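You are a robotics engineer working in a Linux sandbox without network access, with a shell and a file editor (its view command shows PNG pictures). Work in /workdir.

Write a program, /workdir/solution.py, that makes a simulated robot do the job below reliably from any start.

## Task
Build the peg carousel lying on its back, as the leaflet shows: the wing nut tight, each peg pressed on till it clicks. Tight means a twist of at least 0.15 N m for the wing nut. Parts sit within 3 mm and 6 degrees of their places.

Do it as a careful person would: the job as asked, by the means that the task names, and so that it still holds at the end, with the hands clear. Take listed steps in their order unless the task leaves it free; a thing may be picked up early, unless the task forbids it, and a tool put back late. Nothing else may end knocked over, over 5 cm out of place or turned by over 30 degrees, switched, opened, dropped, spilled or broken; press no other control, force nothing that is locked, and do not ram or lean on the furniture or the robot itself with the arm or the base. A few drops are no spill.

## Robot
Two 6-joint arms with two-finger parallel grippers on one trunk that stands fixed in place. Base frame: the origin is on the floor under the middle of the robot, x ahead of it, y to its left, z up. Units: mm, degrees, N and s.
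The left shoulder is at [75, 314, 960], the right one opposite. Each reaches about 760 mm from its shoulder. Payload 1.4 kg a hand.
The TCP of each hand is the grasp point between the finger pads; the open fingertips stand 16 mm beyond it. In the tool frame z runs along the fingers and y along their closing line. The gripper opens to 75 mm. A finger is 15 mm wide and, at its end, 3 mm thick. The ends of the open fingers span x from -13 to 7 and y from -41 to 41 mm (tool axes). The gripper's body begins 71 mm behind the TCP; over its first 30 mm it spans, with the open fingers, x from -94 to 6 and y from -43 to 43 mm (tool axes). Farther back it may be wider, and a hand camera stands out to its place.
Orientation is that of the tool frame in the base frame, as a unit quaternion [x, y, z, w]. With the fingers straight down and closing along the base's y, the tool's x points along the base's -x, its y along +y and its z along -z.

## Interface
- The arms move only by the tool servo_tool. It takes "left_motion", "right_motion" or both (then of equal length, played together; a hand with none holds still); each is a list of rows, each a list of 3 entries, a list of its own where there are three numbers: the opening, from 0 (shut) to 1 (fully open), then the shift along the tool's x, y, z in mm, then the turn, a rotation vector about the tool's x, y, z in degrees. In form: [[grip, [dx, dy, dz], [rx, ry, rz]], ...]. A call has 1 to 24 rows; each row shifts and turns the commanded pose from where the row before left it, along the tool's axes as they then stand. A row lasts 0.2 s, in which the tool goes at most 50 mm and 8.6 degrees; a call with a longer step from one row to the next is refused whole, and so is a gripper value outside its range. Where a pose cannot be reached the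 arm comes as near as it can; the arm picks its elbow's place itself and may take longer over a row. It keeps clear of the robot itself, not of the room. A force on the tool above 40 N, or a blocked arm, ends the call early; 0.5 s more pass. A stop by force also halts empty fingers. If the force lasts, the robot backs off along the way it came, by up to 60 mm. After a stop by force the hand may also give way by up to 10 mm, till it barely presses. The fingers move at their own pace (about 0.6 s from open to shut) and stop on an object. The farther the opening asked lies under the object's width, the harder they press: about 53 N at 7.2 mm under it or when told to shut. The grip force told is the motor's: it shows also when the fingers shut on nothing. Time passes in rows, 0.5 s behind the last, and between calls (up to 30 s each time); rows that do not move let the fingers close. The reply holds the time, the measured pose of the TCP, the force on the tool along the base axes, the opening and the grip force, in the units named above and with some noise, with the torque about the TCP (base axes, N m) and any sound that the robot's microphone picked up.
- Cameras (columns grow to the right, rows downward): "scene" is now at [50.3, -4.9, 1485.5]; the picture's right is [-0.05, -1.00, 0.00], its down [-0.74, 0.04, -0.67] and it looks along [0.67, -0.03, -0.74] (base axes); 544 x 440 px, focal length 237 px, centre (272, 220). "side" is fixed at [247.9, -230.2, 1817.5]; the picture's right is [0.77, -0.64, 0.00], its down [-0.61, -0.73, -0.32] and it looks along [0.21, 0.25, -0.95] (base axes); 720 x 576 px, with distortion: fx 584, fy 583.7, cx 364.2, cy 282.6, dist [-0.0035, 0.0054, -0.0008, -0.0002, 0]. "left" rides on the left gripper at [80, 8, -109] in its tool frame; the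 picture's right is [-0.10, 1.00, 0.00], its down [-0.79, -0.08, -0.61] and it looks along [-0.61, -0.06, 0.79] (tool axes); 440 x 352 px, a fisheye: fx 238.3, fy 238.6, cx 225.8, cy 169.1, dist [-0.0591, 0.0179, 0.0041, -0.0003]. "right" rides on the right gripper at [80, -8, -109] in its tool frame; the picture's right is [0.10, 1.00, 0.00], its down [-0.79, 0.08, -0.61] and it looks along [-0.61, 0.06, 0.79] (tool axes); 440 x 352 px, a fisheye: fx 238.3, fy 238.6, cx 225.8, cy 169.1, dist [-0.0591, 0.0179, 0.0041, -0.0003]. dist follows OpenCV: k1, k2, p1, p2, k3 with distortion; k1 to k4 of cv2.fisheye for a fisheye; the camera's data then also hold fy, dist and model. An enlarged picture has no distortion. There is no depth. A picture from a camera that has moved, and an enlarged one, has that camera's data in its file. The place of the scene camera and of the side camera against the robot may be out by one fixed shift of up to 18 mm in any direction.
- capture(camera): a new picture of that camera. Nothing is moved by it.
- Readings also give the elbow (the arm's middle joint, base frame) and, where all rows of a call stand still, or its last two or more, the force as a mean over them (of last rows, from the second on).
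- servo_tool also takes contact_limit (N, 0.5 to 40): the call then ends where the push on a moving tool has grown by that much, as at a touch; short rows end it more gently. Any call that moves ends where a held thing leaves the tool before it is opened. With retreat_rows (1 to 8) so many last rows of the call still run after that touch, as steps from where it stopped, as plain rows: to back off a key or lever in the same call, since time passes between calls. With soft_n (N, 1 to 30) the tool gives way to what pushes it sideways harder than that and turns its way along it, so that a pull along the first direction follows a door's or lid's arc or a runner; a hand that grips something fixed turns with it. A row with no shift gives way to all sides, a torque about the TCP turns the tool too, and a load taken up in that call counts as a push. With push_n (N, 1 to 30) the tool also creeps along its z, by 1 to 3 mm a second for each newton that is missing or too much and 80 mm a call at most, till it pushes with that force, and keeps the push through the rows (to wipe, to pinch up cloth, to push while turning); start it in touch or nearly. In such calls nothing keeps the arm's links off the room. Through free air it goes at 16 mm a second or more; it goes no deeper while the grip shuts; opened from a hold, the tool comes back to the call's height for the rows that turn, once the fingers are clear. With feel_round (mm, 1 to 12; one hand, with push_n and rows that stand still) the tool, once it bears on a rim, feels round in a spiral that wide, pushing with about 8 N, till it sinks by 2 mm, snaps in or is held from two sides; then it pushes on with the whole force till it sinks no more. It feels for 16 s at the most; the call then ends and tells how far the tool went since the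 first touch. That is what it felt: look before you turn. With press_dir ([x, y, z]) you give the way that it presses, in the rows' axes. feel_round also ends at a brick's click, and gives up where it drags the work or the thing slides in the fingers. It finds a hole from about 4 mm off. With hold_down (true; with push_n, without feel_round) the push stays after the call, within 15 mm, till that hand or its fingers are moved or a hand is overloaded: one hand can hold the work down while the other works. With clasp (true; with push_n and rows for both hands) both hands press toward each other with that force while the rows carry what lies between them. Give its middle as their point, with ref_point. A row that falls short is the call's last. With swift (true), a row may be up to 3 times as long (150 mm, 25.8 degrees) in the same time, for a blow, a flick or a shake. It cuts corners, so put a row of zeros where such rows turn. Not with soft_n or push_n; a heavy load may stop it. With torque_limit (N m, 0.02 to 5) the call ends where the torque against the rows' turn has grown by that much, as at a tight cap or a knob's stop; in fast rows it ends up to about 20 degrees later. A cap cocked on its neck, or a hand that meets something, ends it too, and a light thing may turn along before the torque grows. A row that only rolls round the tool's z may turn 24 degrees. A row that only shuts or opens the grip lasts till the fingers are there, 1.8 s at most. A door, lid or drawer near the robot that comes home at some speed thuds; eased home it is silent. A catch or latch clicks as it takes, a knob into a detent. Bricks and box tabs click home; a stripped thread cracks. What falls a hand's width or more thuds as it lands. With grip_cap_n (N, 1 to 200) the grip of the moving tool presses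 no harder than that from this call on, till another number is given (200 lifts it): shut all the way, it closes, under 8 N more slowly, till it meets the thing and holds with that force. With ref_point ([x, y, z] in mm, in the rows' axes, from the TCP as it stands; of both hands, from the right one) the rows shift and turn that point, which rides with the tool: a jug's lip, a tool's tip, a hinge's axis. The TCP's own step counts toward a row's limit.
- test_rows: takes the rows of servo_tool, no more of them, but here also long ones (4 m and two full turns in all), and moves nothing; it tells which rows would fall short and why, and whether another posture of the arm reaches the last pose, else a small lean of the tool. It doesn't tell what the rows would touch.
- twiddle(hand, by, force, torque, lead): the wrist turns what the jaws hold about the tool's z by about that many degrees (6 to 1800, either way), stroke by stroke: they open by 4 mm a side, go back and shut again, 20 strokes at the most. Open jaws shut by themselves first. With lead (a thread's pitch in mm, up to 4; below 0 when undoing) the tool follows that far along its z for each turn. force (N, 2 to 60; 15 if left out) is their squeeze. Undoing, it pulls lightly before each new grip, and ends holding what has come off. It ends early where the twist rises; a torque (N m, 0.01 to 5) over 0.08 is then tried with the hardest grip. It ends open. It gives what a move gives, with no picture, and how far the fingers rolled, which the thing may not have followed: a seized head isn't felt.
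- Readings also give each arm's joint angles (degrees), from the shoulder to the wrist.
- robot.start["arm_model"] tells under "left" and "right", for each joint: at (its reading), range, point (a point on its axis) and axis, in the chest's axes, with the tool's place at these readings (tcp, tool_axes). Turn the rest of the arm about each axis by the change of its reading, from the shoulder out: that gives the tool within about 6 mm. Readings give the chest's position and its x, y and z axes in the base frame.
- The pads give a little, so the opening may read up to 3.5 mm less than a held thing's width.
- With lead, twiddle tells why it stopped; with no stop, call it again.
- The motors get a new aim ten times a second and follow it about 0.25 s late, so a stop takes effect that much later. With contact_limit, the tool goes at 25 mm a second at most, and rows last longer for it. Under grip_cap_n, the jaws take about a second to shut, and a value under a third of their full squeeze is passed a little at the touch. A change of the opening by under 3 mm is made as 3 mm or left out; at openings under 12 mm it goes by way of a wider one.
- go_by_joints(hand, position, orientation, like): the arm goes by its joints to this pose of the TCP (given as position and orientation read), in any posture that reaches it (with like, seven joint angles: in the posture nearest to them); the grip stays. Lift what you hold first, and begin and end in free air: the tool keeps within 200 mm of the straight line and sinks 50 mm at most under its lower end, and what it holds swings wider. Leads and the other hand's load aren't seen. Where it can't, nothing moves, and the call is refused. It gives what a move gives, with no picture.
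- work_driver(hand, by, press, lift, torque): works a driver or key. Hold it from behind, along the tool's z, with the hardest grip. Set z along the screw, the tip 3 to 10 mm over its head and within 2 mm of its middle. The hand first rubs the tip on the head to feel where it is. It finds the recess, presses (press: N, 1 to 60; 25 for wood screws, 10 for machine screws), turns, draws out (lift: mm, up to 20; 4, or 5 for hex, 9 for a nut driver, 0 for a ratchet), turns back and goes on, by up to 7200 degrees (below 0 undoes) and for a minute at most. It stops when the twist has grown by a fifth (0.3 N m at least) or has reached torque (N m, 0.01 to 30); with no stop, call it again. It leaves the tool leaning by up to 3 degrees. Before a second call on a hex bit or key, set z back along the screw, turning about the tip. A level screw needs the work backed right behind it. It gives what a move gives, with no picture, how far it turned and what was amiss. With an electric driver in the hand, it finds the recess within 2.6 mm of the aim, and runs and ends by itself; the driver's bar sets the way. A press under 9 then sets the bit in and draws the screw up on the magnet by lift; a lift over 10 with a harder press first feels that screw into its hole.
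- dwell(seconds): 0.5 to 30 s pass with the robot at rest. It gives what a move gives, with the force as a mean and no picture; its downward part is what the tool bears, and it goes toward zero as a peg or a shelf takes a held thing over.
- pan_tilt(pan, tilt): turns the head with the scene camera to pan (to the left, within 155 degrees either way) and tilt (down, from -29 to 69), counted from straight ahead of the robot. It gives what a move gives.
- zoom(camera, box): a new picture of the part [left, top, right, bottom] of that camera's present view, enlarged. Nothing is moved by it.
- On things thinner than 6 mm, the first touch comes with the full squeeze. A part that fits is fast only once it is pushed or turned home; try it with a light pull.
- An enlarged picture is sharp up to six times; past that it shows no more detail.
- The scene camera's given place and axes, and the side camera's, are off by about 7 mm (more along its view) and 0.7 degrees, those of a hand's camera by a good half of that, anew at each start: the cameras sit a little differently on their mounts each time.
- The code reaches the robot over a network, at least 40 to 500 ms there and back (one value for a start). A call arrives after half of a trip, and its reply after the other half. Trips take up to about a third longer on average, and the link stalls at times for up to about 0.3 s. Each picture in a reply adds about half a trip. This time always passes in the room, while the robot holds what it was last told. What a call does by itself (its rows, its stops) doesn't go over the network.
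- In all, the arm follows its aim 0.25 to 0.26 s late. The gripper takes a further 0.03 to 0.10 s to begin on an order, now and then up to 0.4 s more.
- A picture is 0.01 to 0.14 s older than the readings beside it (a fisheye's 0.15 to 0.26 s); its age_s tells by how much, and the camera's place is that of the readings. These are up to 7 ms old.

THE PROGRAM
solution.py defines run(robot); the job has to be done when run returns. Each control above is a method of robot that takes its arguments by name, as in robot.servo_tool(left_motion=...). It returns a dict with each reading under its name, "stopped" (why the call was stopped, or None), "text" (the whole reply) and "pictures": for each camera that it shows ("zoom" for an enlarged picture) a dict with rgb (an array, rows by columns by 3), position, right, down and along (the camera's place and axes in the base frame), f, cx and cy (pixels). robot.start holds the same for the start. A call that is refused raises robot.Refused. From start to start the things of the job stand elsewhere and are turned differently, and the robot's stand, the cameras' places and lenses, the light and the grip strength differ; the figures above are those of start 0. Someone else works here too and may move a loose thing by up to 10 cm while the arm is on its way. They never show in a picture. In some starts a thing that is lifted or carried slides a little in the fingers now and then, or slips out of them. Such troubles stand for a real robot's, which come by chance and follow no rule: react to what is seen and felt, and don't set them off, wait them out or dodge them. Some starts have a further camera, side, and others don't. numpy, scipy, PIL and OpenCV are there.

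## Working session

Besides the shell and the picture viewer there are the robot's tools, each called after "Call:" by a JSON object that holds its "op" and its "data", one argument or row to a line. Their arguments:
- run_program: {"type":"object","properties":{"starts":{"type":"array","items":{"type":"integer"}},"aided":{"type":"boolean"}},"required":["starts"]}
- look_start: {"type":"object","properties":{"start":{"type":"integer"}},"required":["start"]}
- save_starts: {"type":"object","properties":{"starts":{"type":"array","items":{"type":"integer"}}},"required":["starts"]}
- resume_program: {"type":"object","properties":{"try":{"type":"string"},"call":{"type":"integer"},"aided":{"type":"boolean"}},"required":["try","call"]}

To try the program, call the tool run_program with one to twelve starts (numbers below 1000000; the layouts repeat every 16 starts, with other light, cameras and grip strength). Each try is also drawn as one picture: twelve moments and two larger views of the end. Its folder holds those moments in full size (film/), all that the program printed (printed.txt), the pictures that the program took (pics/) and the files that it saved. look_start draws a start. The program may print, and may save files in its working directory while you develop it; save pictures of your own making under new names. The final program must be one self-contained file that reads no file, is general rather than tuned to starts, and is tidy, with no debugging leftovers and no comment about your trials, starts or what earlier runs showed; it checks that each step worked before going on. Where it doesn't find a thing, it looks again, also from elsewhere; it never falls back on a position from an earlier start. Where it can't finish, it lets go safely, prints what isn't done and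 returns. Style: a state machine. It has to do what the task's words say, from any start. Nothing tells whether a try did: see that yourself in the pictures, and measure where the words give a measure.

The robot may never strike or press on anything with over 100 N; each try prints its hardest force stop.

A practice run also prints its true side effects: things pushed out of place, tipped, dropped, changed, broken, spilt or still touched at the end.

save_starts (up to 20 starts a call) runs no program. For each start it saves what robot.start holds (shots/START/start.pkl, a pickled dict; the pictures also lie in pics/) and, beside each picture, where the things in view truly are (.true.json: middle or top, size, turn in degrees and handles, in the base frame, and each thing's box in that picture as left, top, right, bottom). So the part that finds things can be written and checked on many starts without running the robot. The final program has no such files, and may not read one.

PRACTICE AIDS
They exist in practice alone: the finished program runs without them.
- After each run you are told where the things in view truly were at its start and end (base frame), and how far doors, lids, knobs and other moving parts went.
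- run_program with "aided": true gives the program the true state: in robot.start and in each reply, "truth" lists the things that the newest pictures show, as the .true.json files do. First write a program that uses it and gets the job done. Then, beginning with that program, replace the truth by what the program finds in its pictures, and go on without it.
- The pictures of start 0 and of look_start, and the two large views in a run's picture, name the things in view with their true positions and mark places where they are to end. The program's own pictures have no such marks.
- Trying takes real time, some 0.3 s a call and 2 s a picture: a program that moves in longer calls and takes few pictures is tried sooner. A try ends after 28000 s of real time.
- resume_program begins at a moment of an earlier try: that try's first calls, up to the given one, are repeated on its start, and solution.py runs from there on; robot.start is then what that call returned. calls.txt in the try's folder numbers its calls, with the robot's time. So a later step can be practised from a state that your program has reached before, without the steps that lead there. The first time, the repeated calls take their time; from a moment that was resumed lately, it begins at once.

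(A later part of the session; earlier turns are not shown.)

```bash
cd /workdir && cat src/a_head.py src/b_shapes.py src/c_parts.py src/d_view.py
```

```text
import itertools

import cv2
import numpy as np
from scipy import ndimage
from scipy.spatial import ConvexHull, KDTree
from scipy.spatial.transform import Rotation

# ---------------------------------------------------------------------------------------------
# Poses (4 x 4 matrices; mm and degrees)
# ---------------------------------------------------------------------------------------------
UP = np.array([0.0, 0.0, 1.0])


def unit(v):
    v = np.asarray(v, float)
    return v / (np.linalg.norm(v, axis=-1, keepdims=True) + 1e-12)


def wrap(angle, period=360.0):
    return (angle + period / 2) % period - period / 2


def rot(vector):
    return Rotation.from_rotvec(vector, degrees=True).as_matrix()


def about(axis, angle):
    c, s = np.cos(np.radians(angle)), np.sin(np.radians(angle))
    i, j = (axis + 1) % 3, (axis + 2) % 3
    R = np.eye(3)
    R[i, i], R[i, j], R[j, i], R[j, j] = c, -s, s, c
    return R


def rotvec(matrix):
    return Rotation.from_matrix(matrix[:3, :3]).as_rotvec(degrees=True)


def pose(place=(0, 0, 0), turn=None):
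    T = np.eye(4)
    T[:3, 3] = place
    if turn is not None:
        T[:3, :3] = turn
    return T


def flat(x, y, z, yaw):
    return pose((x, y, z), about(2, yaw))


def inv(T):
    return pose(-T[:3, :3].T @ T[:3, 3], T[:3, :3].T)


def apply(T, points):
    return np.asarray(points, float) @ T[:3, :3].T + T[:3, 3]


def shifted(T, by):
    return pose(T[:3, 3] + by, T[:3, :3])


def backed_off(T, by):
    return T @ pose((0, 0, -by))


def blend(A, B, share):
    return shifted(A @ pose(turn=rot(share * rotvec(inv(A) @ B))), share * (B[:3, 3] - A[:3, 3]))


def apart(A, B):
    """The level distance between two poses."""
    return np.linalg.norm(A[:2, 3] - B[:2, 3])


def yaw_of(T):
    return np.degrees(np.arctan2(T[1, 0], T[0, 0]))


def upright(T, z):
    return flat(T[0, 3], T[1, 3], z, yaw_of(T))


def angle_between(a, b):
    return np.degrees(np.arccos(np.clip(unit(a) @ unit(b), -1, 1)))


def turn_onto(a, b):
    """The shortest rotation that takes direction a to direction b."""
    return rot(unit(np.cross(a, b)) * angle_between(a, b))


def heading(yaw):
    return np.array([np.cos(np.radians(yaw)), np.sin(np.radians(yaw)), 0.0])


def tool_turn(yaw, pitch=0.0, roll=0.0):
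    """Fingers down, the camera looking toward `yaw`; a pitch leans the fingertips that way too."""
    return about(2, yaw) @ about(1, 180 - pitch) @ about(0, roll)


# ---------------------------------------------------------------------------------------------
# Shapes: each part is a set of convex solids, with points sampled along their edges
# ---------------------------------------------------------------------------------------------
NOTHING, TEAL, PINK, YELLOW, WHITE, BLACK, HIDDEN = range(7)
CHROMA = {TEAL: (-1.0, 0.55, 0.45), PINK: (0.85, -1.0, 0.15), YELLOW: (0.55, 0.45, -1.0)}


class Solid:
    """A convex body: its face planes, and edge points with the normals of the faces that meet."""

    def __init__(self, corners, colour, spacing=1.2):
        corners = np.asarray(corners, float)
        hull = ConvexHull(corners)
        self.colour = colour
        self.corners = corners[hull.vertices]
        self.planes = hull.equations[np.unique(hull.equations.round(3) + 0.0, axis=0,
                                               return_index=True)[1]]
        self.middle = (corners.max(0) + corners.min(0)) / 2
        self.radius = np.linalg.norm(corners - self.middle, axis=1).max()
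        edges = []
        for face, (triangle, others) in enumerate(zip(hull.simplices, hull.neighbors)):
            for k, other in enumerate(others):
                n1, n2 = hull.equations[face, :3], hull.equations[other, :3]
                if other < face or n1 @ n2 > 0.9995:
                    continue
                a, b = corners[np.delete(triangle, k)]
                count = max(1, int(np.linalg.norm(b - a) / spacing))
                for share in (np.arange(count) + 0.5) / count:
                    edges.append([a + share * (b - a), unit(b - a), n1, n2])
        self.edges = np.array(edges)


def ring(radius, z, at=(0, 0), sides=24):
    a = (np.arange(sides) + 0.5) * 2 * np.pi / sides
    radius = radius / np.cos(np.pi / sides) ** 0.8
    return np.c_[at[0] + radius * np.cos(a), at[1] + radius * np.sin(a), np.full(sides, z)]


def lathe(profile, colour, at=(0, 0), sides=24):
    return Solid(np.vstack([ring(r, z, at, sides) for r, z in profile]), colour)


def slab(outline, half, colour, spacing=1.2):
    """An outline in the x-z plane, drawn out to both sides along y."""
    return Solid([(x, y, z) for x, z in outline for y in (-half, half)], colour, spacing)


def rod(a, b, radius, colour):
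    a, b = np.array(a, float), np.array(b, float)
    end = ring(radius, 0, sides=20) @ turn_onto(UP, b - a).T
    return Solid(np.vstack([a + end, b + end]), colour, 2.0)


def rim(radius, z, slope=0.0):
    """The round edge of a hole in a light top face; its wall faces up by `slope`."""
    out = np.array([heading(a) for a in np.arange(28) * 360 / 28])
    return np.stack([out * radius + z * UP, np.cross(UP, out), np.tile(UP, (28, 1)), unit(slope * UP - out)], axis=1)


class Shape:
    def __init__(self, solids, rims=(), mute=()):
        """Solids listed in `mute` hide what is behind them, but their own edges are not used."""
        self.solids = list(solids) + list(mute)
        self.colour = solids[0].colour
        self.edges = np.vstack([s.edges for s in solids] + list(rims))
        self.is_rim = np.arange(len(self.edges)) >= sum(len(s.edges) for s in solids)
        self.corners = np.vstack([s.corners for s in solids])
        self.middle = (self.corners.max(0) + self.corners.min(0)) / 2
        self.box = np.array(list(itertools.product(*zip(self.corners.min(0), self.corners.max(0)))))
        self.outline = self.edges[np.linspace(0, len(self.edges) - 1, 70).astype(int), 0]

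    def around(self, T, margin):
        """Points that span the posed shape and a margin round it."""
        points = apply(T, self.corners[::len(self.corners) // 150 + 1])
        return (points[:, None] + margin * np.vstack([np.eye(3), -np.eye(3)]) * (1, 1, 0.5)).reshape(-1, 3)

    def distance(self, A, B):
        return np.linalg.norm(apply(A, self.box) - apply(B, self.box), axis=1).mean()

    def cast(self, origin, rays):
        """Distance, face normal and colour where each ray first meets the shape."""
        depth = np.full(len(rays), np.inf)
        normal = np.zeros((len(rays), 3))
        colour = np.full(len(rays), NOTHING)
        for solid in self.solids:
            to = solid.middle - origin
            near = np.flatnonzero(to @ to - (rays @ to) ** 2 < solid.radius ** 2)
            if not len(near):
                continue
            slope = rays[near] @ solid.planes[:, :3].T
            slope[np.abs(slope) < 1e-9] = 1e-9
            t = -(solid.planes[:, :3] @ origin + solid.planes[:, 3] + 0.02) / slope
            entries = np.where(slope < 0, t, -np.inf)
            enter = entries.max(1)
            hit = (enter < np.where(slope > 0, t, np.inf).min(1)) & (0 < enter) & (enter < depth[near])
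            depth[near[hit]] = enter[hit]
            normal[near[hit]] = solid.planes[entries[hit].argmax(1), :3]
            colour[near[hit]] = solid.colour
        return depth, normal, colour


def cast_all(things, origin, rays):
    """Like Shape.cast, for a list of (shape, pose) pairs."""
    depth = np.full(len(rays), np.inf)
    normal = np.zeros((len(rays), 3))
    colour = np.full(len(rays), NOTHING)
    for shape, T in things:
        d, n, c = shape.cast(apply(inv(T), origin), rays @ T[:3, :3])
        nearer = d < depth
        depth[nearer], normal[nearer], colour[nearer] = d[nearer], n[nearer] @ T[:3, :3].T, c[nearer]
    return depth, normal, colour


class Loaded(Shape):
    """A shape with other things riding on it, which hide parts of it."""

    def __init__(self, shape, riders):
        vars(self).update(vars(shape), bare=shape, things=[(shape, pose())] + list(riders))

    def cast(self, origin, rays):
        return cast_all(self.things, origin, rays)


# ---------------------------------------------------------------------------------------------
# The parts of the kit, each with its origin at the bottom of its bore or stud, and the fingers
# ---------------------------------------------------------------------------------------------
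TABLE_Z, TRAY_Z = 740.0, 744.0
PIN_RADIUS, PIN_TOP, CENTRE_STUD_TOP = 21.0, 15.8, 43.9
ARM_LENGTH, ARM_STUD, ARM_UNDERSIDE, ARM_TOP, ARM_STUD_TOP = 105.0, 96.0, 4.1, 17.4, 28.0
DISC_TOP, NUT_TOP, PEG_TOP = 10.0, 22.0, 74.0
HOOK_YAW = 30.0
HOOK_WIRE = np.array([(x, 0, 3) for x in range(46, 73, 2)] + [(92, 0, 3) + 20 * heading(a) for a in range(-180, 50, 6)])
SLOT_ORDER = (60, 0, 300, 240, 180, 120)


def hub_shape():
    solids = [lathe([(40.9, 0), (40.9, 3.35)], TEAL, sides=72),
              lathe([(3.9, 3.35), (3.9, 42.6), (2.8, CENTRE_STUD_TOP)], TEAL)]
    wall = [(x, side * (x * np.tan(np.pi / 6) - gap / np.cos(np.pi / 6)), z)
            for z, inner, gap in ((3.35, 30.7, 7.57), (13.7, 30.7, 7.57), (PIN_TOP, 31.0, 8.97))
            for x in (inner, 38.15) for side in (-1, 1)]
    for yaw in SLOT_ORDER:
        solids.append(lathe([(3.35, 3.35), (3.35, 14.5), (2.2, PIN_TOP)], TEAL,
                            at=heading(yaw)[:2] * PIN_RADIUS))
        solids.append(Solid(apply(flat(0, 0, 0, yaw + 30), wall), TEAL))
    hook = heading(HOOK_YAW)
    return Shape(solids, mute=[rod(38 * hook + 3 * UP, 72 * hook + 3 * UP, 3.3, HIDDEN)])


def arm_shape():
    def block(x0, x1, z0, z1, half):
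        return slab([(x0, z0), (x1, z0), (x0, z1), (x1, z1)], half, WHITE)

    return Shape([block(2.7, ARM_LENGTH, ARM_UNDERSIDE, ARM_TOP, 6.92),
                  lathe([(7.5, ARM_UNDERSIDE), (7.5, ARM_TOP)], WHITE, sides=36),
                  block(22.4, 33.55, 0, ARM_UNDERSIDE, 5.95),
                  block(88.9, 104.3, 0, ARM_UNDERSIDE, 5.95)],
                 rims=[rim(3.82, ARM_TOP)],
                 mute=[lathe([(3.5, ARM_TOP), (3.5, 26.9), (2.3, ARM_STUD_TOP)], WHITE, at=(ARM_STUD, 0))])


def disc_shape():
    return Shape([lathe([(26.9, 0), (28, 1.3), (28, 8.6), (26.9, DISC_TOP)], YELLOW, sides=60)],
                 rims=[rim(6.0, DISC_TOP, 1.0)])


def nut_shape():
    wing = [(6.0, 0.6), (21.0, 9.8), (21.1, NUT_TOP), (13.0, NUT_TOP), (6.0, 11.9)]
    return Shape([lathe([(8.95, 0), (8.95, 11.5)], TEAL, sides=32)]
                 + [slab([(side * x, z) for x, z in wing], 2.53, TEAL) for side in (-1, 1)],
                 rims=[rim(4.4, 11.5)])


def peg_shape():
    leg = [(9.15, 13.35), (6.6, 13.35), (1.75, 41.5), (6.75, 41.5)]
    jaw = [(1.75, 41.5), (6.75, 41.5), (5.6, 67.9), (3.05, PEG_TOP), (0.05, 70.85), (0.05, 57.0)]
    solids = [lathe([(7.5, 0), (7.5, 12.5)], PINK, sides=32)]
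    solids += [slab([(side * x, z) for x, z in outline], 6.1, PINK)
               for outline in (leg, jaw) for side in (-1, 1)]
    return Shape(solids, mute=[rod((0, -6.4, 42), (0, 6.4, 42), 3.2, HIDDEN),
                               lathe([(7.4, 12), (7.4, 15), (6, 18)], HIDDEN)])


def finger_shape(side, colour, margin=0.0):
    """One finger in the tool frame, with its pad at y = 0."""
    sections = [(15.95 + margin, 6.4, -6.6, 0.0, 2.55), (-11.5, 7.2, -28.0, 0.4, 7.0),
                (-49.15, 6.9, -61.7, 3.0, 23.1), (-66.0, 6.8, -74.5, 3.0, 26.1)]
    return [Solid([(x, side * y, z) for z, front, back, inner, outer in pair
                   for x in (front + margin, back - margin) for y in (inner - margin, outer + margin)], colour)
            for pair in zip(sections, sections[1:])]


HUB, ARM, DISC, NUT, PEG = hub_shape(), arm_shape(), disc_shape(), nut_shape(), peg_shape()
FINGERS = {side: Shape(finger_shape(side, HIDDEN, 1.0)) for side in (-1, 1)}
PALM = Shape([slab([(8, -59), (8, -120), (-94, -120), (-94, -59)], 70, HIDDEN, spacing=50)])
OPEN_FINGERS = Shape([Solid(solid.corners + (0, side * 37.5, 0), BLACK)
                      for side in (-1, 1) for solid in finger_shape(side, BLACK)], mute=PALM.solids)


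# ---------------------------------------------------------------------------------------------
# Pictures, and fitting shapes to their edges
# ---------------------------------------------------------------------------------------------
WIDE, NARROW = (16, 8, 4, 3, 2.5), (6, 4, 3, 2.5)


class View:
    """A picture without distortion, with the pose of its camera."""

    def __init__(self, picture, camera=None):
        self.rgb = np.ascontiguousarray(picture["rgb"][..., :3], np.float32)
        self.f = picture["f"]
        self.centre = np.array([picture["cx"], picture["cy"]]) - 0.5
        axes = np.array([picture["right"], picture["down"], picture["along"]]).T
        given = pose(picture["position"], Rotation.from_matrix(axes).as_matrix())
        self.camera = given if camera is None else camera
        self.size = np.array(self.rgb.shape[1::-1])
        self.screens = []

    def project(self, points):
        local = apply(inv(self.camera), points)
        return self.f * local[..., :2] / np.maximum(local[..., 2:], 1e-3) + self.centre

    def rays(self, pixels):
        pixels = np.asarray(pixels, float)
        local = np.concatenate([(pixels - self.centre) / self.f, np.ones(pixels.shape[:-1] + (1,))], -1)
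        return unit(local) @ self.camera[:3, :3].T

    def contains(self, pixels, margin=0):
        return np.all((pixels >= margin) & (pixels <= self.size - 1 - margin), axis=-1)

    def sample(self, pixels, image=None):
        pixels = np.asarray(pixels, np.float32)
        return cv2.remap(self.rgb if image is None else image, pixels[..., 0], pixels[..., 1],
                         cv2.INTER_LINEAR, borderMode=cv2.BORDER_REPLICATE)


def zoom_box(lens, local, least=40):
    """The square part of a camera's whole picture that holds these points (in the camera's axes)."""
    sideways = np.linalg.norm(local[:, :2], axis=1) + 1e-9
    angle = np.minimum(np.arctan2(sideways, local[:, 2]), 1.2)
    if lens.get("model") == "fisheye":
        bent = angle * np.polyval(np.r_[lens["dist"][::-1], 1], angle ** 2)
    else:
        bent = np.tan(angle)
    pixels = lens["f"] * local[:, :2] * (bent / sideways)[:, None] + (lens["cx"], lens["cy"])
    size = np.array(lens["rgb"].shape[1::-1])
    low, high = np.clip(pixels.min(0), 0, size), np.clip(pixels.max(0), 0, size)
    half = np.minimum(max((high - low).max(), least) / 2, size / 2)
    middle = np.clip((low + high) / 2, half, size - half)
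    return [float(v) for v in np.r_[middle - half, middle + half]]


class Edges:
    """The visible edge points of a posed shape, with the contrast to be expected across each."""

    def __init__(self, view, shape, T, others=(), coarse=False, most=700):
        outline_only = coarse and shape.colour in CHROMA
        eye = apply(inv(T), view.camera[:3, 3])
        point, along, n1, n2 = shape.edges.transpose(1, 0, 2)
        front1, front2 = ((unit(eye - point) * n).sum(1) > 0 for n in (n1, n2))
        sharp = (n1 * n2).sum(1) < 0.9
        keep = (front1 != front2) | (front1 & sharp & (not outline_only))
        keep &= view.contains(view.project(apply(T, point)), 4)
        index = np.flatnonzero(keep)
        index = index[np.linspace(0, len(index) - 1, min(len(index), 2 * most)).astype(int)]
        point, along, is_rim = point[index], along[index], shape.is_rim[index]
        world = apply(T, point)
        pixel = view.project(world)
        tangent = view.project(apply(T, point + 0.1 * along)) - pixel
        across = unit(tangent)[:, ::-1] * (1, -1)
        distance = np.linalg.norm(world - view.camera[:3, 3], axis=1)
        things = [(shape, T)] + list(others) + view.screens
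        steps = np.array([0, -1, 1, -3, 3])[:, None, None]
        hits = cast_all(things, view.camera[:3, 3], view.rays((pixel + steps * across).reshape(-1, 2)))
        depth, normal, colour = (a.reshape((5, len(index)) + a.shape[1:]) for a in hits)
        seen = (depth[0] > distance - 0.4) & np.all(depth[3:] > distance - 6, axis=0)
        seen &= ~np.any(colour == HIDDEN, axis=0)
        seen &= np.linalg.norm(tangent, axis=1) > 0.025 * view.f / distance
        own = colour[1:3] == shape.colour
        outline = own[0] != own[1]
        crease = own[0] & own[1] & ((normal[1] * normal[2]).sum(1) < 0.9)
        light = normal[1:3, :, 2]
        self.weights = np.zeros((len(index), 3))
        self.signed = np.ones(len(index), bool)
        inward = np.where(own[1], 1.0, -1.0)
        if shape.colour in CHROMA:
            self.weights[outline] = np.outer(inward, CHROMA[shape.colour])[outline]
        elif shape.colour == BLACK:
            self.weights[outline] = -inward[outline, None] / 3
            crease[:] = False
        else:
            self.weights[outline] = inward[outline, None] / 3
            self.signed[outline] = np.where(own[1], light[1], light[0])[outline] > 0.6
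        self.weights[crease] = np.where(light[1] > light[0], 1.0, -1.0)[crease, None] / 3
        self.signed[crease] = np.abs(light[1] - light[0])[crease] > 0.2
        to_top = view.project(apply(T, point - 0.1 * n2[index] * (1, 1, 0))) - pixel
        self.weights[is_rim] = np.sign((to_top * across).sum(1))[is_rim, None] / 3
        self.signed[is_rim] = True
        use = seen & (outline | ((crease | is_rim) & (not outline_only)))
        self.point, self.along = point[use], along[use]
        self.weights, self.signed = self.weights[use], self.signed[use]

    def locate(self, view, T):
        pixel = view.project(apply(T, self.point))
        tangent = unit(view.project(apply(T, self.point + 0.1 * self.along)) - pixel)
        return pixel, tangent, tangent[:, ::-1] * (1, -1)

    def search(self, view, T, reach):
        """Where the picture has its best fitting edge across each point, and how strong it is."""
        pixel, tangent, across = self.locate(view, T)
        step = 0.5 if reach < 8 else 1.0
        offsets = np.arange(-reach - 3, reach + 3.01, step)
        line = pixel[:, None] + offsets[:, None] * across[:, None]
        rgb = sum(view.sample(line + k * tangent[:, None]) for k in (-1.3, 0, 1.3)) / 3
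        slope = ndimage.gaussian_filter1d(np.einsum("nkc,nc->nk", rgb, self.weights),
                                          0.9 / step, axis=1, order=1) / step
        slope = np.where(self.signed[:, None], slope, np.abs(slope))
        contrast = slope / (ndimage.uniform_filter1d(rgb.mean(2), int(5 / step), axis=1) + 25)
        peak = (slope > np.roll(slope, 1, 1)) & (slope >= np.roll(slope, -1, 1)) & (np.abs(offsets) <= reach)
        merit = peak * np.sqrt(np.clip(contrast, 0, 0.1)) * np.exp(-(offsets / reach) ** 2)
        best = np.clip(merit.argmax(1), 1, len(offsets) - 2)
        rows = np.arange(len(best))
        before, at, after = (slope[rows, best + k] for k in (-1, 0, 1))
        fine = np.clip(0.5 * (before - after) / np.minimum(before - 2 * at + after, -1e-6), -1, 1)
        strength = np.where(merit[rows, best] > 0, np.clip((contrast[rows, best] - 0.006) / 0.03, 0, 1), 0)
        return pixel + (offsets[best] + fine * step)[:, None] * across, across, strength


class Fit:
    """A fitted pose, with the number of edge points in view and the share that the picture has."""

    def __init__(self, T, count=0, share=0.0, spread=None):
        self.T, self.count, self.share = T, count, share
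        self.spread = np.eye(6) * 1e4 if spread is None else spread

    def good(self, share=0.55, count=40):
        return self.share >= share and self.count >= count

    def merit(self):
        return self.share * self.count / (self.count + 20)

    def surplus(self):
        """How many more edge points were found than missed."""
        return self.count * (2 * self.share - 1)


def fit_shape(view, shape, start, slack, others=(), reaches=WIDE):
    """Moves a shape from `start` till its edges lie on those of the picture.

    `slack` is how far it may stray: mm along, then degrees about, its own axes. A seventh unknown,
    `bleed`, is by how many pixels light areas spread into dark ones."""
    T = start.copy()
    stiffness = np.diag(np.r_[1 / np.square(slack), 4.0])
    for reach in reaches:
        edges = Edges(view, shape, T, others, reach > 6)
        if len(edges.point) < 12:
            return Fit(T)
        bright, bleed = edges.signed * np.sign(edges.weights.sum(1).round(3)), 0.0
        for _ in range(2):
            target, across, strength = edges.search(view, T, reach)
            for narrowing in (1.0, 0.7, 0.5, 0.5):
                local = apply(inv(view.camera) @ T, edges.point)
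                pixel = view.f * local[:, :2] / local[:, 2:] + view.centre
                miss = ((target - pixel) * across).sum(1) - bleed * bright
                pull = np.c_[across, -(across * local[:, :2]).sum(1) / local[:, 2]] * view.f / local[:, 2:]
                pull = pull @ view.camera[:3, :3].T @ T[:3, :3]
                J = np.c_[pull, np.radians(np.cross(edges.point, pull)), bright]
                weight = strength * np.clip(1 - (miss / (reach * narrowing * 1.3)) ** 2, 0, 1) ** 2
                weight = weight / (0.35 * reach) ** 2 * min(1.0, 150 / len(miss))
                off = inv(start) @ T
                H = J.T @ (J * weight[:, None]) + stiffness
                move = np.linalg.solve(H, J.T @ (weight * miss) - stiffness @ np.r_[off[:3, 3], rotvec(off), bleed])
                T, bleed = T @ pose(move[:3], rot(move[3:6])), bleed + move[6]
    found = (np.abs(miss) < 1.3) & (strength > 0.1)
    return Fit(T, len(found), found.mean(), np.linalg.inv(H)[:6, :6])


def search_shape(view, shape, guess, radius, turns=(0,), rises=(0,), others=(), keep=3):
    """The likeliest poses of a shape that is shifted sideways from `guess` and turned about the vertical."""
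    middle = apply(guess, shape.middle)
    scale = view.f / np.linalg.norm(middle - view.camera[:3, 3])
    blur = max(1.5 * scale, 1.2)
    smooth = cv2.GaussianBlur(view.rgb, (0, 0), blur)
    tone = smooth @ np.float32(CHROMA.get(shape.colour, (1 / 3, 1 / 3, 1 / 3)))
    slope = np.dstack(np.gradient(tone)[::-1]) * blur / (smooth.mean(2, keepdims=True) + 25)
    slope = np.float32(slope / (np.linalg.norm(slope, axis=2, keepdims=True) + 0.03))
    slope[[0, -1]] = slope[:, [0, -1]] = 0
    steps = np.arange(-radius, radius + 0.1, 2.0)
    grid = np.array([(x, y, 0) for x in steps for y in steps if np.hypot(x, y) <= radius + 0.1])
    found = []
    for turn, rise in itertools.product(turns, rises):
        T = pose(middle + rise * UP, rot(turn * UP)) @ pose(-middle) @ guess
        edges = Edges(view, shape, T, others, coarse=True, most=130)
        if len(edges.point) < 10:
            continue
        across = edges.locate(view, T)[2]
        sign = np.sign(edges.weights @ CHROMA.get(shape.colour, (1, 1, 1)))
        pixels = view.project(apply(T, edges.point) + grid[:, None])
        response = (view.sample(pixels, slope) * across).sum(2) * sign
        score = np.where(edges.signed, response, 0.7 * np.abs(response)).sum(1) / (len(sign) + 10)
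        for _ in range(keep):
            best = score.argmax()
            found.append((score[best], shifted(T, grid[best])))
            score[np.linalg.norm(grid - grid[best], axis=1) < 8] = -1
    chosen = []
    for score, T in sorted(found, key=lambda item: -item[0]):
        if len(chosen) < keep and all(shape.distance(T, other) > 6 for other in chosen):
            chosen.append(T)
    return chosen


def find_shape(view, shape, guess, radius, others=(), turns=(0,), slack=(10, 10, 10, 4, 4, 8)):
    """The best fit of a shape that is thought to stand within a radius of `guess`."""
    best = fit_shape(view, shape, guess, slack, others) if radius < 10 else Fit(guess)
    if best.good(0.7):
        return best
    starts = search_shape(view, shape, guess, max(radius, 4), turns, (-8, 0, 8) if radius > 20 else (0,), others)
    first, second = (WIDE, NARROW) if radius >= 10 else (NARROW, WIDE)
    for enough, reaches, turn in ((0.8, first, 0), (0.6, second, 0), (0.6, NARROW, -7), (0.6, NARROW, 7)):
        for start in starts if turn == 0 else [best.T @ flat(0, 0, 0, turn)]:
            if not best.good(enough):
                best = max(best, fit_shape(view, shape, start, slack, others, reaches), key=Fit.merit)
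    return best
```

```bash
cd /workdir && cat src/e_kin.py src/f_hand.py src/g_find.py
```

```text
# ---------------------------------------------------------------------------------------------
# Kinematics. Joints: swing, shoulder, elbow, wrist pitch, wrist yaw, roll
# ---------------------------------------------------------------------------------------------
SHOULDER_Z, SHOULDER_OUT, UPPER_ARM, FOREARM, WRIST_LINK = 960.0, 20.0, 263.9, 252.3, 74.0
WRIST_TO_TCP = np.array([44.1, 0.0, 166.3])
JOINT_LOW = np.array([-140.0, -88.0, 9.0, -74.2, -88.0, -118.0])
JOINT_HIGH = np.array([140.0, 118.0, 161.0, 101.7, 88.0, 118.0])
WORKING_POSTURE = np.array([0.0, 47.5, 64.0, 68.5, 0.0, 0.0])


class Chain:
    """An arm whose joints read short by `zero`. At the working posture the TCP's place reads true even so."""

    def __init__(self, shoulder, zero=np.zeros(6)):
        self.base, self.zero = np.array([shoulder[0], shoulder[1], SHOULDER_Z]), zero
        self.base = self.base + (self.forward(WORKING_POSTURE - zero) - self.forward(WORKING_POSTURE))[:3, 3]

    def forward(self, q):
        q = q + self.zero
        a = np.radians(np.cumsum(q[1:4]))
        links = np.array([UPPER_ARM, FOREARM, WRIST_LINK])
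        swing = about(2, q[0])
        R = swing @ about(1, q[1:4].sum()) @ about(0, q[4]) @ about(2, q[5])
        wrist = self.base + swing @ (SHOULDER_OUT + links @ np.sin(a), 0, links @ np.cos(a))
        return pose(wrist + R @ WRIST_TO_TCP, R)

    def inverse(self, T):
        """The joint angles for a pose; the elbow comes out negative where it is out of reach."""
        x, y, z = T[:3, 3] - T[:3, :3] @ WRIST_TO_TCP - self.base
        swing = np.degrees(np.arctan2(y, x))
        R = about(2, -swing) @ T[:3, :3]
        pitch = np.arctan2(R[0, 2], R[2, 2]) % (2 * np.pi)
        out = np.hypot(x, y) - SHOULDER_OUT - WRIST_LINK * np.sin(pitch)
        up = z - WRIST_LINK * np.cos(pitch)
        cosine = (out ** 2 + up ** 2 - UPPER_ARM ** 2 - FOREARM ** 2) / (2 * UPPER_ARM * FOREARM)
        elbow = np.arccos(max(cosine, -1)) if cosine <= 1 else -np.arccosh(cosine)
        shoulder = np.arctan2(out, up) - np.arctan2(FOREARM * np.sin(elbow), UPPER_ARM + FOREARM * np.cos(elbow))
        return np.r_[swing, np.degrees([shoulder, elbow, pitch - shoulder - elbow,
                                        np.arcsin(np.clip(-R[1, 2], -1, 1)), np.arctan2(R[1, 0], R[1, 1])])] - self.zero

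    def levers(self, q, point):
        """For a degree of each joint: how a point of the tool shifts, and how the tool turns."""
        T = self.forward(q)
        moved = [self.forward(q + 0.1 * step) for step in np.eye(6)]
        return np.array([np.r_[apply(M, point) - apply(T, point), rotvec(M @ inv(T))] for M in moved]).T / 0.1

    def margin(self, T, joints=slice(None)):
        """How many degrees the tightest joint has to spare at this pose."""
        q = self.inverse(T)
        return np.minimum(q - JOINT_LOW, JOINT_HIGH - q)[joints].min()

    def within_reach(self, T, margin=8.0):
        """The pose itself, or else the same place with the fingers leaning outward as far as needed."""
        outward = unit((T[:3, 3] - self.base) * (1, 1, 0))
        options = [pose(T[:3, 3], rot(np.cross(outward, UP) * lean) @ T[:3, :3]) for lean in range(0, 70, 3)]
        return max(options, key=lambda option: min(self.margin(option, slice(1, 4)), margin))


def limited(q):
    """Joint angles within their ranges; an arm stretched too far draws in without sinking."""
    bend = max(0.0, JOINT_LOW[2] + 1 - q[2]) * np.array([0, -0.49, 1, -0.51, 0, 0])
    return np.clip(q + bend, JOINT_LOW + 1, JOINT_HIGH - 1)


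# ---------------------------------------------------------------------------------------------
# One arm with its gripper and camera. Its joints are soft, stick within a band round their
# aim, and read a few degrees off; `band` and `chain` hold what has been learned about that.
# ---------------------------------------------------------------------------------------------
FULL_OPENING = 75.0
FRICTION_BAND = np.array([0.3, 1.3, 0.8, 0.6, 0.7, 0.6])
STIFFNESS = np.radians([80.0, 80.0, 80.0, 10.0, 10.0, 10.0])
MOST_LAG = np.array([6.0, 22.0, 22.0, 30.0, 14.0, 9.0])
SHOULDER = np.eye(6)[1]
PARKED = np.array([55.0, 0.0, 100.0, 80.0, 0.0, 0.0])
ZERO_DOUBT = np.array([0.4, 1.2, 1.2, 3.0, 2.0, 1.2])
ZERO_DRIFT = np.array([0.0, 0.08, 0.08, 0.15, 0.15, 0.05])
LEVEL_NOISE = np.array([0.7, 0.4, 0.4])


class Trouble(Exception):
    """A step did not go as it should."""


class Hand:
    def __init__(self, robot, side):
        self.robot, self.side = robot, side
        self.chain = self.nominal = Chain(robot.start["arm_model"][side]["point"][0])
        self.lens = robot.start["pictures"][side]
        self.doubt = np.diag(ZERO_DOUBT ** 2)
        self.band = np.array([FRICTION_BAND, FRICTION_BAND])
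        self.clicked = False
        self.note(robot.start)
        self.aim = self.read
        self.levelled_at = self.joints
        self.opening = FULL_OPENING
        self.mount = inv(self.read) @ View(self.lens).camera
        self.mount_known = self.parked = False

    def note(self, reply):
        self.reply = reply  # dbg
        self.clicked |= any(sound in (reply.get("heard") or "") for sound in ("snap", "click"))
        self.read = pose(reply[self.side + "_position"],
                         Rotation.from_quat(reply[self.side + "_orientation"]).as_matrix())
        self.joints = self.nominal.inverse(self.read)
        self.width = reply[self.side + "_width"]
        self.force = np.array(reply.get(self.side + "_mean force", reply[self.side + "_force"]))  # dbg
        self.twist = reply[self.side + "_torque"][2]
        self.angles = reply[self.side + "_joint angles"]
        return reply

    @property
    def tool(self):
        """The best estimate of where the tool truly is."""
        return self.chain.forward(self.joints)

    def send(self, targets):
        """Plays joint targets, one row each."""
        aims = [self.aim]
        for target in targets:
            last, aim = aims[-1], self.nominal.forward(limited(target))
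            count = int(row_share(last, aim) / 0.95) + 1
            aims += [blend(last, aim, share) for share in np.arange(1, count + 1) / count]
        self.parked = False
        for first in range(0, len(aims) - 1, 24):
            way = aims[first:first + 25]
            steps = [inv(a) @ b for a, b in zip(way, way[1:])]
            rows = [[self.opening / FULL_OPENING, s[:3, 3].tolist(), rotvec(s).tolist()] for s in steps]
            reply = self.note(self.robot.servo_tool(**{self.side + "_motion": rows}))
            self.aim = way[-1]
            log_call(self)  # dbg
            if reply["stopped"]:
                self.aim = self.read
                raise Trouble(reply["stopped"])
            if np.any(np.abs(self.nominal.inverse(self.aim) - self.joints) > MOST_LAG):
                self.aim = self.read
                self.reset_aim()
                raise Trouble("the arm does not follow its aim")

    def move(self, commands, pace=0.7, load=None):
        """Follows joint commands in short rows, aiming ahead of them by the friction and any load."""
        steps = [self.joints]
        for command in commands:
            for count in itertools.count(1):
                between = np.linspace(steps[-1], command, count + 1)
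                way = [self.chain.forward(q) for q in between]
                if all(row_share(a, b) < pace for a, b in zip(way, way[1:])):
                    break
            steps += list(between[1:])
        lead, targets = np.zeros(6), []
        for last, step in zip(steps, steps[1:]):
            lead = np.clip(lead + 4 * (step - last), -FRICTION_BAND, FRICTION_BAND)
            targets.append(step + lead + (self.give(step, *load) if load else 0))
        self.send(targets + [targets[-1], targets[-1] - lead])

    def nudge(self, step):
        """Turns joints by small angles with a pulse that just overcomes their friction."""
        start, which = self.joints, (np.int32(step > 0), np.arange(6))
        pulse = start + step + np.sign(step) * self.band[which]
        self.send([pulse, pulse, start + step])
        short = np.sign(step) * (start + step - self.joints)
        self.band[which] = np.clip(self.band[which] + 0.5 * short, 0.3 * FRICTION_BAND, 2.2 * FRICTION_BAND)

    def steer(self, goal, tolerance, point=(0, 0, 0)):
        """Brings a point of the tool close to its goal, the last bit with the wrist alone.

        What is left is an error in the direction in which the shoulder moves the point."""
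        for _ in range(14):
            error = self.chain.inverse(goal) - self.joints
            levers = self.chain.levers(self.joints, point)[:3]
            miss = apply(goal, point) - apply(self.tool, point)
            step = error * (np.abs(error) > (np.inf,) * 5 + (0.4 + tolerance / 2,))
            lower, step[3], step[4] = np.linalg.solve(levers[:, [1, 3, 4]], miss - levers @ step)
            lean = np.hypot((error - step)[1:4].sum() - lower, (error - step)[4])
            trace("  steer", miss, lower, lean, step[3:])  # dbg
            if lean > 0.8 + tolerance / 2 or abs(lower) > 0.22 + tolerance / 20:
                step = error * (np.abs(error) > (0.15, 0.15, 0.2, 0.3, 0.3, 0.4))
            elif np.linalg.norm(levers @ step) > tolerance or step[5]:
                step[3:5] *= np.linalg.norm(levers * step, axis=0)[3:5] > tolerance / 2
            else:
                break
            self.nudge(step)

    def relax(self):
        """Aims at where the joints are, so that the tool neither presses nor pulls."""
        self.send([self.joints])

    def give(self, joints, point, force):
        """How far the joints must be aimed past their places for a point of the tool to exert this force."""
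        return force @ self.chain.levers(joints, point)[:3] / np.radians(1000) / STIFFNESS

    def pressing(self, T, point, force):
        """The pose to aim at for a point of the tool to press down with this force."""
        joints = self.chain.inverse(T)
        return self.chain.forward(joints + self.give(joints, point, -force * UP))

    def grip(self, opening):
        self.opening = min(opening, FULL_OPENING)
        self.send([self.nominal.inverse(self.aim)] * 2)

    def line(self, *goals):
        """Joint commands for straight moves through these poses."""
        commands = []
        for start, goal in zip((self.tool,) + goals, goals):
            count = int(row_share(start, goal) / 0.6) + 1
            commands += [self.chain.inverse(blend(start, goal, share)) for share in np.arange(1, count + 1) / count]
        return commands

    def raised(self, T, height):
        return self.chain.within_reach(shifted(T, UP * max(0.0, height - T[2, 3])))

    def rise(self, height):
        """Joint commands that go straight up, the fingers leaning only as late as the reach demands."""
        start = self.tool
        return self.line(*(self.raised(start, z) for z in np.linspace(start[2, 3], max(height, start[2, 3]), 4)))

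    def route(self, goal, height):
        """Joint commands that go up to a height, across by the joints, and down to the goal."""
        commands = self.rise(height)
        down = [self.chain.inverse(self.raised(goal, z)) for z in np.linspace(max(height, goal[2, 3]), goal[2, 3], 4)]
        for q in np.linspace(commands[-1], down[0], int(np.abs(down[0] - commands[-1]).max() / 15) + 2)[1:]:
            commands.append(self.chain.inverse(self.raised(self.chain.forward(q), height)))
        return commands + down[1:]

    def reset_aim(self):
        """Makes the commanded pose known again, which drifts over many rows. For free air only."""
        place = self.read
        self.note(self.robot.go_by_joints(hand=self.side, position=place[:3, 3].tolist(),
                                          orientation=Rotation.from_matrix(place[:3, :3]).as_quat().tolist(),
                                          like=list(self.angles)))
        self.aim = place
        trace("reset", self.joints - self.nominal.inverse(place), self.reply["clock"])  # dbg

    def park(self, height):
        """Moves the hand out of the head's view, open unless it holds something."""
        if not self.parked:
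            self.opening = FULL_OPENING * bool(self.opening)
            self.move(self.route(self.chain.forward(PARKED * (np.sign(self.chain.base[1]), 1, 1, 1, 1, 1)), height))
            self.parked = True

    def look(self, points):
        """An enlarged picture that holds these points."""
        camera = self.tool @ self.mount
        reply = self.robot.zoom(camera=self.side, box=zoom_box(self.lens, apply(inv(camera), points)))
        view = View(reply["pictures"]["zoom"], camera)
        view.screens = [(PALM, self.tool)] + [(finger, self.tool @ pose((0, side * self.width / 2, 0)))
                                              for side, finger in FINGERS.items()]
        return view

    def find_fingers(self):
        """Corrects the camera's place on the hand by where its picture shows the open fingers."""
        view = self.look(apply(self.tool, [(6, y, z) for y in (-55, 55) for z in (30, -45)]))
        view.screens = []
        fit = fit_shape(view, OPEN_FINGERS, self.tool, (4, 4, 4, 0.3, 0.3, 0.3), reaches=(30, 20, 12, 8, 5, 3))
        if fit.good(0.6):
            self.mount, self.mount_known = inv(fit.T) @ view.camera, fit.share > 0.8
        trace("mount", self.mount[:3, 3], fit.share)  # dbg

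    def level_by(self, fit, z):
        """Learns the joints' zero errors from a fitted part that is known to stand upright at height z."""
        seen = inv(self.tool) @ fit.T

        def misfit(zero):
            T = Chain(self.nominal.base, zero).forward(self.joints) @ seen
            return np.r_[T[2, 3] - z, np.degrees(T[:2, 2])]

        R = fit.T[:3, :3]
        pick = np.zeros((3, 6))
        pick[0, :3], pick[1, 3:], pick[2, 3:] = R[2], R[1], -R[0]
        noise = 3 * pick @ fit.spread @ pick.T + np.diag(LEVEL_NOISE ** 2)
        moved = min(np.abs(self.joints - self.levelled_at).max() / 40, 1.0)
        self.doubt += np.diag(ZERO_DRIFT ** 2) * moved
        zero = self.chain.zero
        J = np.array([misfit(zero + step) - misfit(zero) for step in np.eye(6)]).T
        gain = self.doubt @ J.T @ np.linalg.inv(J @ self.doubt @ J.T + noise)
        self.chain = Chain(self.nominal.base, zero - gain @ misfit(zero))
        self.doubt = (np.eye(6) - gain @ J) @ self.doubt
        self.levelled_at = self.joints
        return self.tool @ seen


def row_share(a, b):
    """How much of the longest row of servo_tool the step from pose a to pose b takes."""
    step = inv(a) @ b
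    turn = np.degrees(np.arccos(np.clip((np.trace(step[:3, :3]) - 1) / 2, -1, 1)))
    return max(np.linalg.norm(step[:3, 3]) / 50, turn / 8.6)


# ---------------------------------------------------------------------------------------------
# Finding things in a picture without knowing where they are
# ---------------------------------------------------------------------------------------------
WORK_AREA = ((130.0, 720.0), (-620.0, 620.0))
TRAY_HALF, TRAY_CORNER, TRAY_RIM = 132.5, 10.0, 12.0
CELL = 2.0


def plan_of(view, z, image):
    """A picture redrawn from above at height z: its values, where it has any, and the cells' places."""
    x, y = np.meshgrid(*(np.arange(low, high, CELL) for low, high in WORK_AREA), indexing="ij")
    places = np.dstack([x, y, np.full(x.shape, z)])
    pixels = view.project(places)
    steep = unit(view.camera[:3, 3] - places)[..., 2] > 0.6
    inside = view.contains(pixels, 2) & steep
    window = ndimage.find_objects(inside.astype(int))
    window = window[0] if window else (slice(0, 4), slice(0, 4))
    return view.sample(pixels[window], np.float32(image)), inside[window], places[window]


def peaks(score, least, spacing, most):
    score = score.copy()
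    rows, columns = np.indices(score.shape)
    for _ in range(most):
        best = np.unravel_index(score.argmax(), score.shape)
        if score[best] < least:
            return
        yield best
        score[np.hypot(rows - best[0], columns - best[1]) < spacing / CELL] = -np.inf


def find_rectangles(view, z, half, lighter, yaws, least, spacing, most):
    """Poses of rectangles at height z that are lighter, or else darker, than what is round them."""
    light, inside, places = plan_of(view, z, np.log(cv2.GaussianBlur(view.rgb.mean(2), (0, 0), 0.7) + 20))
    slopes = np.array(np.gradient(cv2.GaussianBlur(light, (0, 0), 0.8))) * inside
    slopes /= np.linalg.norm(slopes, axis=0) + 0.03
    reach = int(np.hypot(*half) / CELL) + 3
    offsets = np.dstack(np.mgrid[-reach:reach + 1, -reach:reach + 1]) * CELL
    scores = []
    for yaw in yaws:
        body = np.clip((half - np.abs(offsets @ about(2, yaw)[:2, :2])).min(2) / CELL + 0.5, 0, 1)
        outline = np.array(np.gradient(body))
        outline /= np.linalg.norm(outline, axis=0).sum() * (1 if lighter else -1)
        scores.append(sum(cv2.filter2D(np.float32(s), -1, np.float32(o), borderType=cv2.BORDER_CONSTANT)
                          for s, o in zip(slopes, outline)))
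    return [flat(*places[cell], yaws[np.argmax([s[cell] for s in scores])])
            for cell in peaks(np.max(scores, axis=0), least, spacing, most)]


def find_trays(view):
    """The trays' poses, each set midway between its sides, and how many times too large they look."""
    light = np.log(cv2.GaussianBlur(view.rgb.mean(2), (0, 0), 0.7) + 20)
    steps = np.arange(-36, 36, 0.5) + TRAY_HALF
    out, along = np.meshgrid(steps, np.arange(-100, 101, 4.0), indexing="ij")

    def brightening(side):
        height = TRAY_RIM * (apply(inv(side), view.camera[:3, 3])[0] < TRAY_HALF)
        points = apply(side, np.dstack([out, along, np.full(out.shape, height)]))
        profile = np.percentile(view.sample(view.project(points), light), 25, axis=1)
        return ndimage.gaussian_filter1d(profile, 3, order=1)

    trays, halves = [], []
    for T in find_rectangles(view, TABLE_Z, (TRAY_HALF, TRAY_HALF), False, np.arange(0, 90, 3), 0.2, 260, 2):
        for _ in range(2):
            score = np.add.outer(brightening(T), brightening(T @ flat(0, 0, 0, 180)))
            score[np.abs(np.add.outer(steps, steps) / 2 - TRAY_HALF) > 9] = -np.inf
            ahead, behind = steps[list(np.unravel_index(score.argmax(), score.shape))]
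            halves.append((ahead + behind) / 2)
            T = T @ flat((ahead - behind) / 2, 0, 0, 90)
        trays.append(T)
    return trays, np.mean(halves or TRAY_HALF) / TRAY_HALF


def find_table_edge(view):
    """How far ahead the light table top begins."""
    light, inside, places = plan_of(view, TABLE_Z, np.log(view.rgb.mean(2) + 20))
    middle = np.abs(places[0, :, 1]) < 160
    profile = np.median(light[:, middle], axis=1)
    level = np.percentile(profile[inside[:, middle].all(1) & (places[:, 0, 0] > 380)], 70)
    on_top = ndimage.binary_opening(ndimage.binary_closing(profile > level - 0.45, np.ones(2)), np.ones(30))
    return places[on_top.argmax(), 0, 0]


def colour_mask(view, colour):
    smooth = cv2.GaussianBlur(view.rgb, (0, 0), 0.8)
    lit = smooth[smooth.mean(2) >= np.median(smooth.mean(2))]
    smooth /= np.median(lit / (lit.mean(1, keepdims=True) + 1), axis=0)
    chroma = smooth - smooth.mean(2, keepdims=True)
    tint = chroma @ unit(CHROMA[colour])
    return (tint > 0.09 * (smooth.mean(2) + 40)) & (tint > 0.85 * np.linalg.norm(chroma, axis=2))


def seeds(view, shape):
    """Places that look like this kind of part, each with the ways it may be turned."""
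    if shape is ARM:
        bars = find_rectangles(view, TRAY_Z + ARM_TOP, (56.0, 7.0), True, np.arange(0, 180, 5), 0.2, 24, 9)
        return [(T[:3, 3], yaw_of(T) + np.array([0, 180])) for T in bars]
    size, least, most, yaws = {DISC: (12, 0.3, 4, [0]), NUT: (7, 0.2, 5, range(0, 180, 20)),
                               PEG: (10, 0.15, 9, range(0, 180, 30))}[shape]
    mask, inside, places = plan_of(view, TRAY_Z + shape.middle[2], colour_mask(view, shape.colour))
    density = np.subtract(*(cv2.GaussianBlur(mask, (0, 0), k * size / CELL) for k in (1, 3))) * inside
    tops = np.where(density >= ndimage.maximum_filter(density, 5), density, 0)
    return [(places[cell], yaws) for cell in peaks(tops, least, 2.5 * size, most)]


def spot_hub(view, shape):
    """The hub, found by its round plate, which the disc may cover, and its hook. None if it is not there."""
    teal, _, places = plan_of(view, TABLE_Z + 4, colour_mask(view, TEAL))
    plate = np.maximum(teal, plan_of(view, TABLE_Z + 4, colour_mask(view, YELLOW))[0])
    offsets = np.dstack(np.mgrid[-62:63, -62:63]) * CELL
    radius = np.linalg.norm(offsets, axis=2)

    def contrast(image, inner, outer):
        kernel = np.float32(inner / inner.sum() - outer / outer.sum())
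        return cv2.filter2D(image, -1, kernel, borderType=cv2.BORDER_CONSTANT)

    scores = []
    for yaw in range(0, 360, 5):
        wire = KDTree(apply(flat(0, 0, 0, yaw + HOOK_YAW), HOOK_WIRE)[:, :2]).query(offsets)[0]
        scores.append(contrast(teal, wire < 3, (6 < wire) & (wire < 11) & (radius > 48)))
    score = np.max(scores, axis=0) + contrast(plate, radius < 41, (47 < radius) & (radius < 60))
    for cell in peaks(score, 0.75, 30, 2):
        guess = flat(*places[cell][:2], TABLE_Z, 5 * np.argmax([s[cell] for s in scores]))
        fit = fit_shape(view, shape, guess, (8, 8, 3, 1.5, 1.5, 4), reaches=(8, 6, 4, 3, 2.5))
        trace("hub", score[cell], fit.share, fit.count, (inv(guess) @ fit.T)[:3, 3], rotvec(inv(guess) @ fit.T))  # dbg
        if fit.good(0.5):
            return upright(fit.T, TABLE_Z)
    return None


def spot(views, shape, wanted, floor_at, others=()):
    """The upright parts of one kind that the pictures show best, besides the `others`."""
    found = []
    for view, place, yaws in ((view, *seed) for view in views for seed in seeds(view, shape)):
        sure = [fit for fit in found if fit.good(0.8)]
        if len(sure) >= wanted:
            break
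        taken = [apply(T, shape.middle) for T in [fit.T for fit in sure] + [T for s, T in others if s is shape]]
        if any(np.linalg.norm((place - other)[:2]) < 20 for other in taken):
            continue
        guess = flat(place[0], place[1], floor_at(place), 0) @ pose(-shape.middle * (1, 1, 0))
        around = list(others) + [(shape, fit.T) for fit in sure]
        starts = search_shape(view, shape, guess, 14, yaws, others=around, keep=2)
        fits = [fit_shape(view, shape, T, (8, 8, 3, 1.5, 1.5, 20), around, NARROW) for T in starts]
        best = max(fits, key=lambda fit: fit.share, default=Fit(guess))
        if best.good(0.68) and all(np.linalg.norm((apply(best.T, shape.middle) - other)[:2]) > 14 for other in taken):
            found.append(best)
    chosen = []
    for fit in sorted(found, key=lambda fit: -fit.share):
        if all(np.linalg.norm(apply(fit.T, shape.middle) - apply(T, shape.middle)) > 14 for T in chosen):
            chosen.append(fit.T)
    trace("spot", shape.colour, sorted(round(float(fit.share), 2) for fit in found))  # dbg
    return chosen[:wanted]
```

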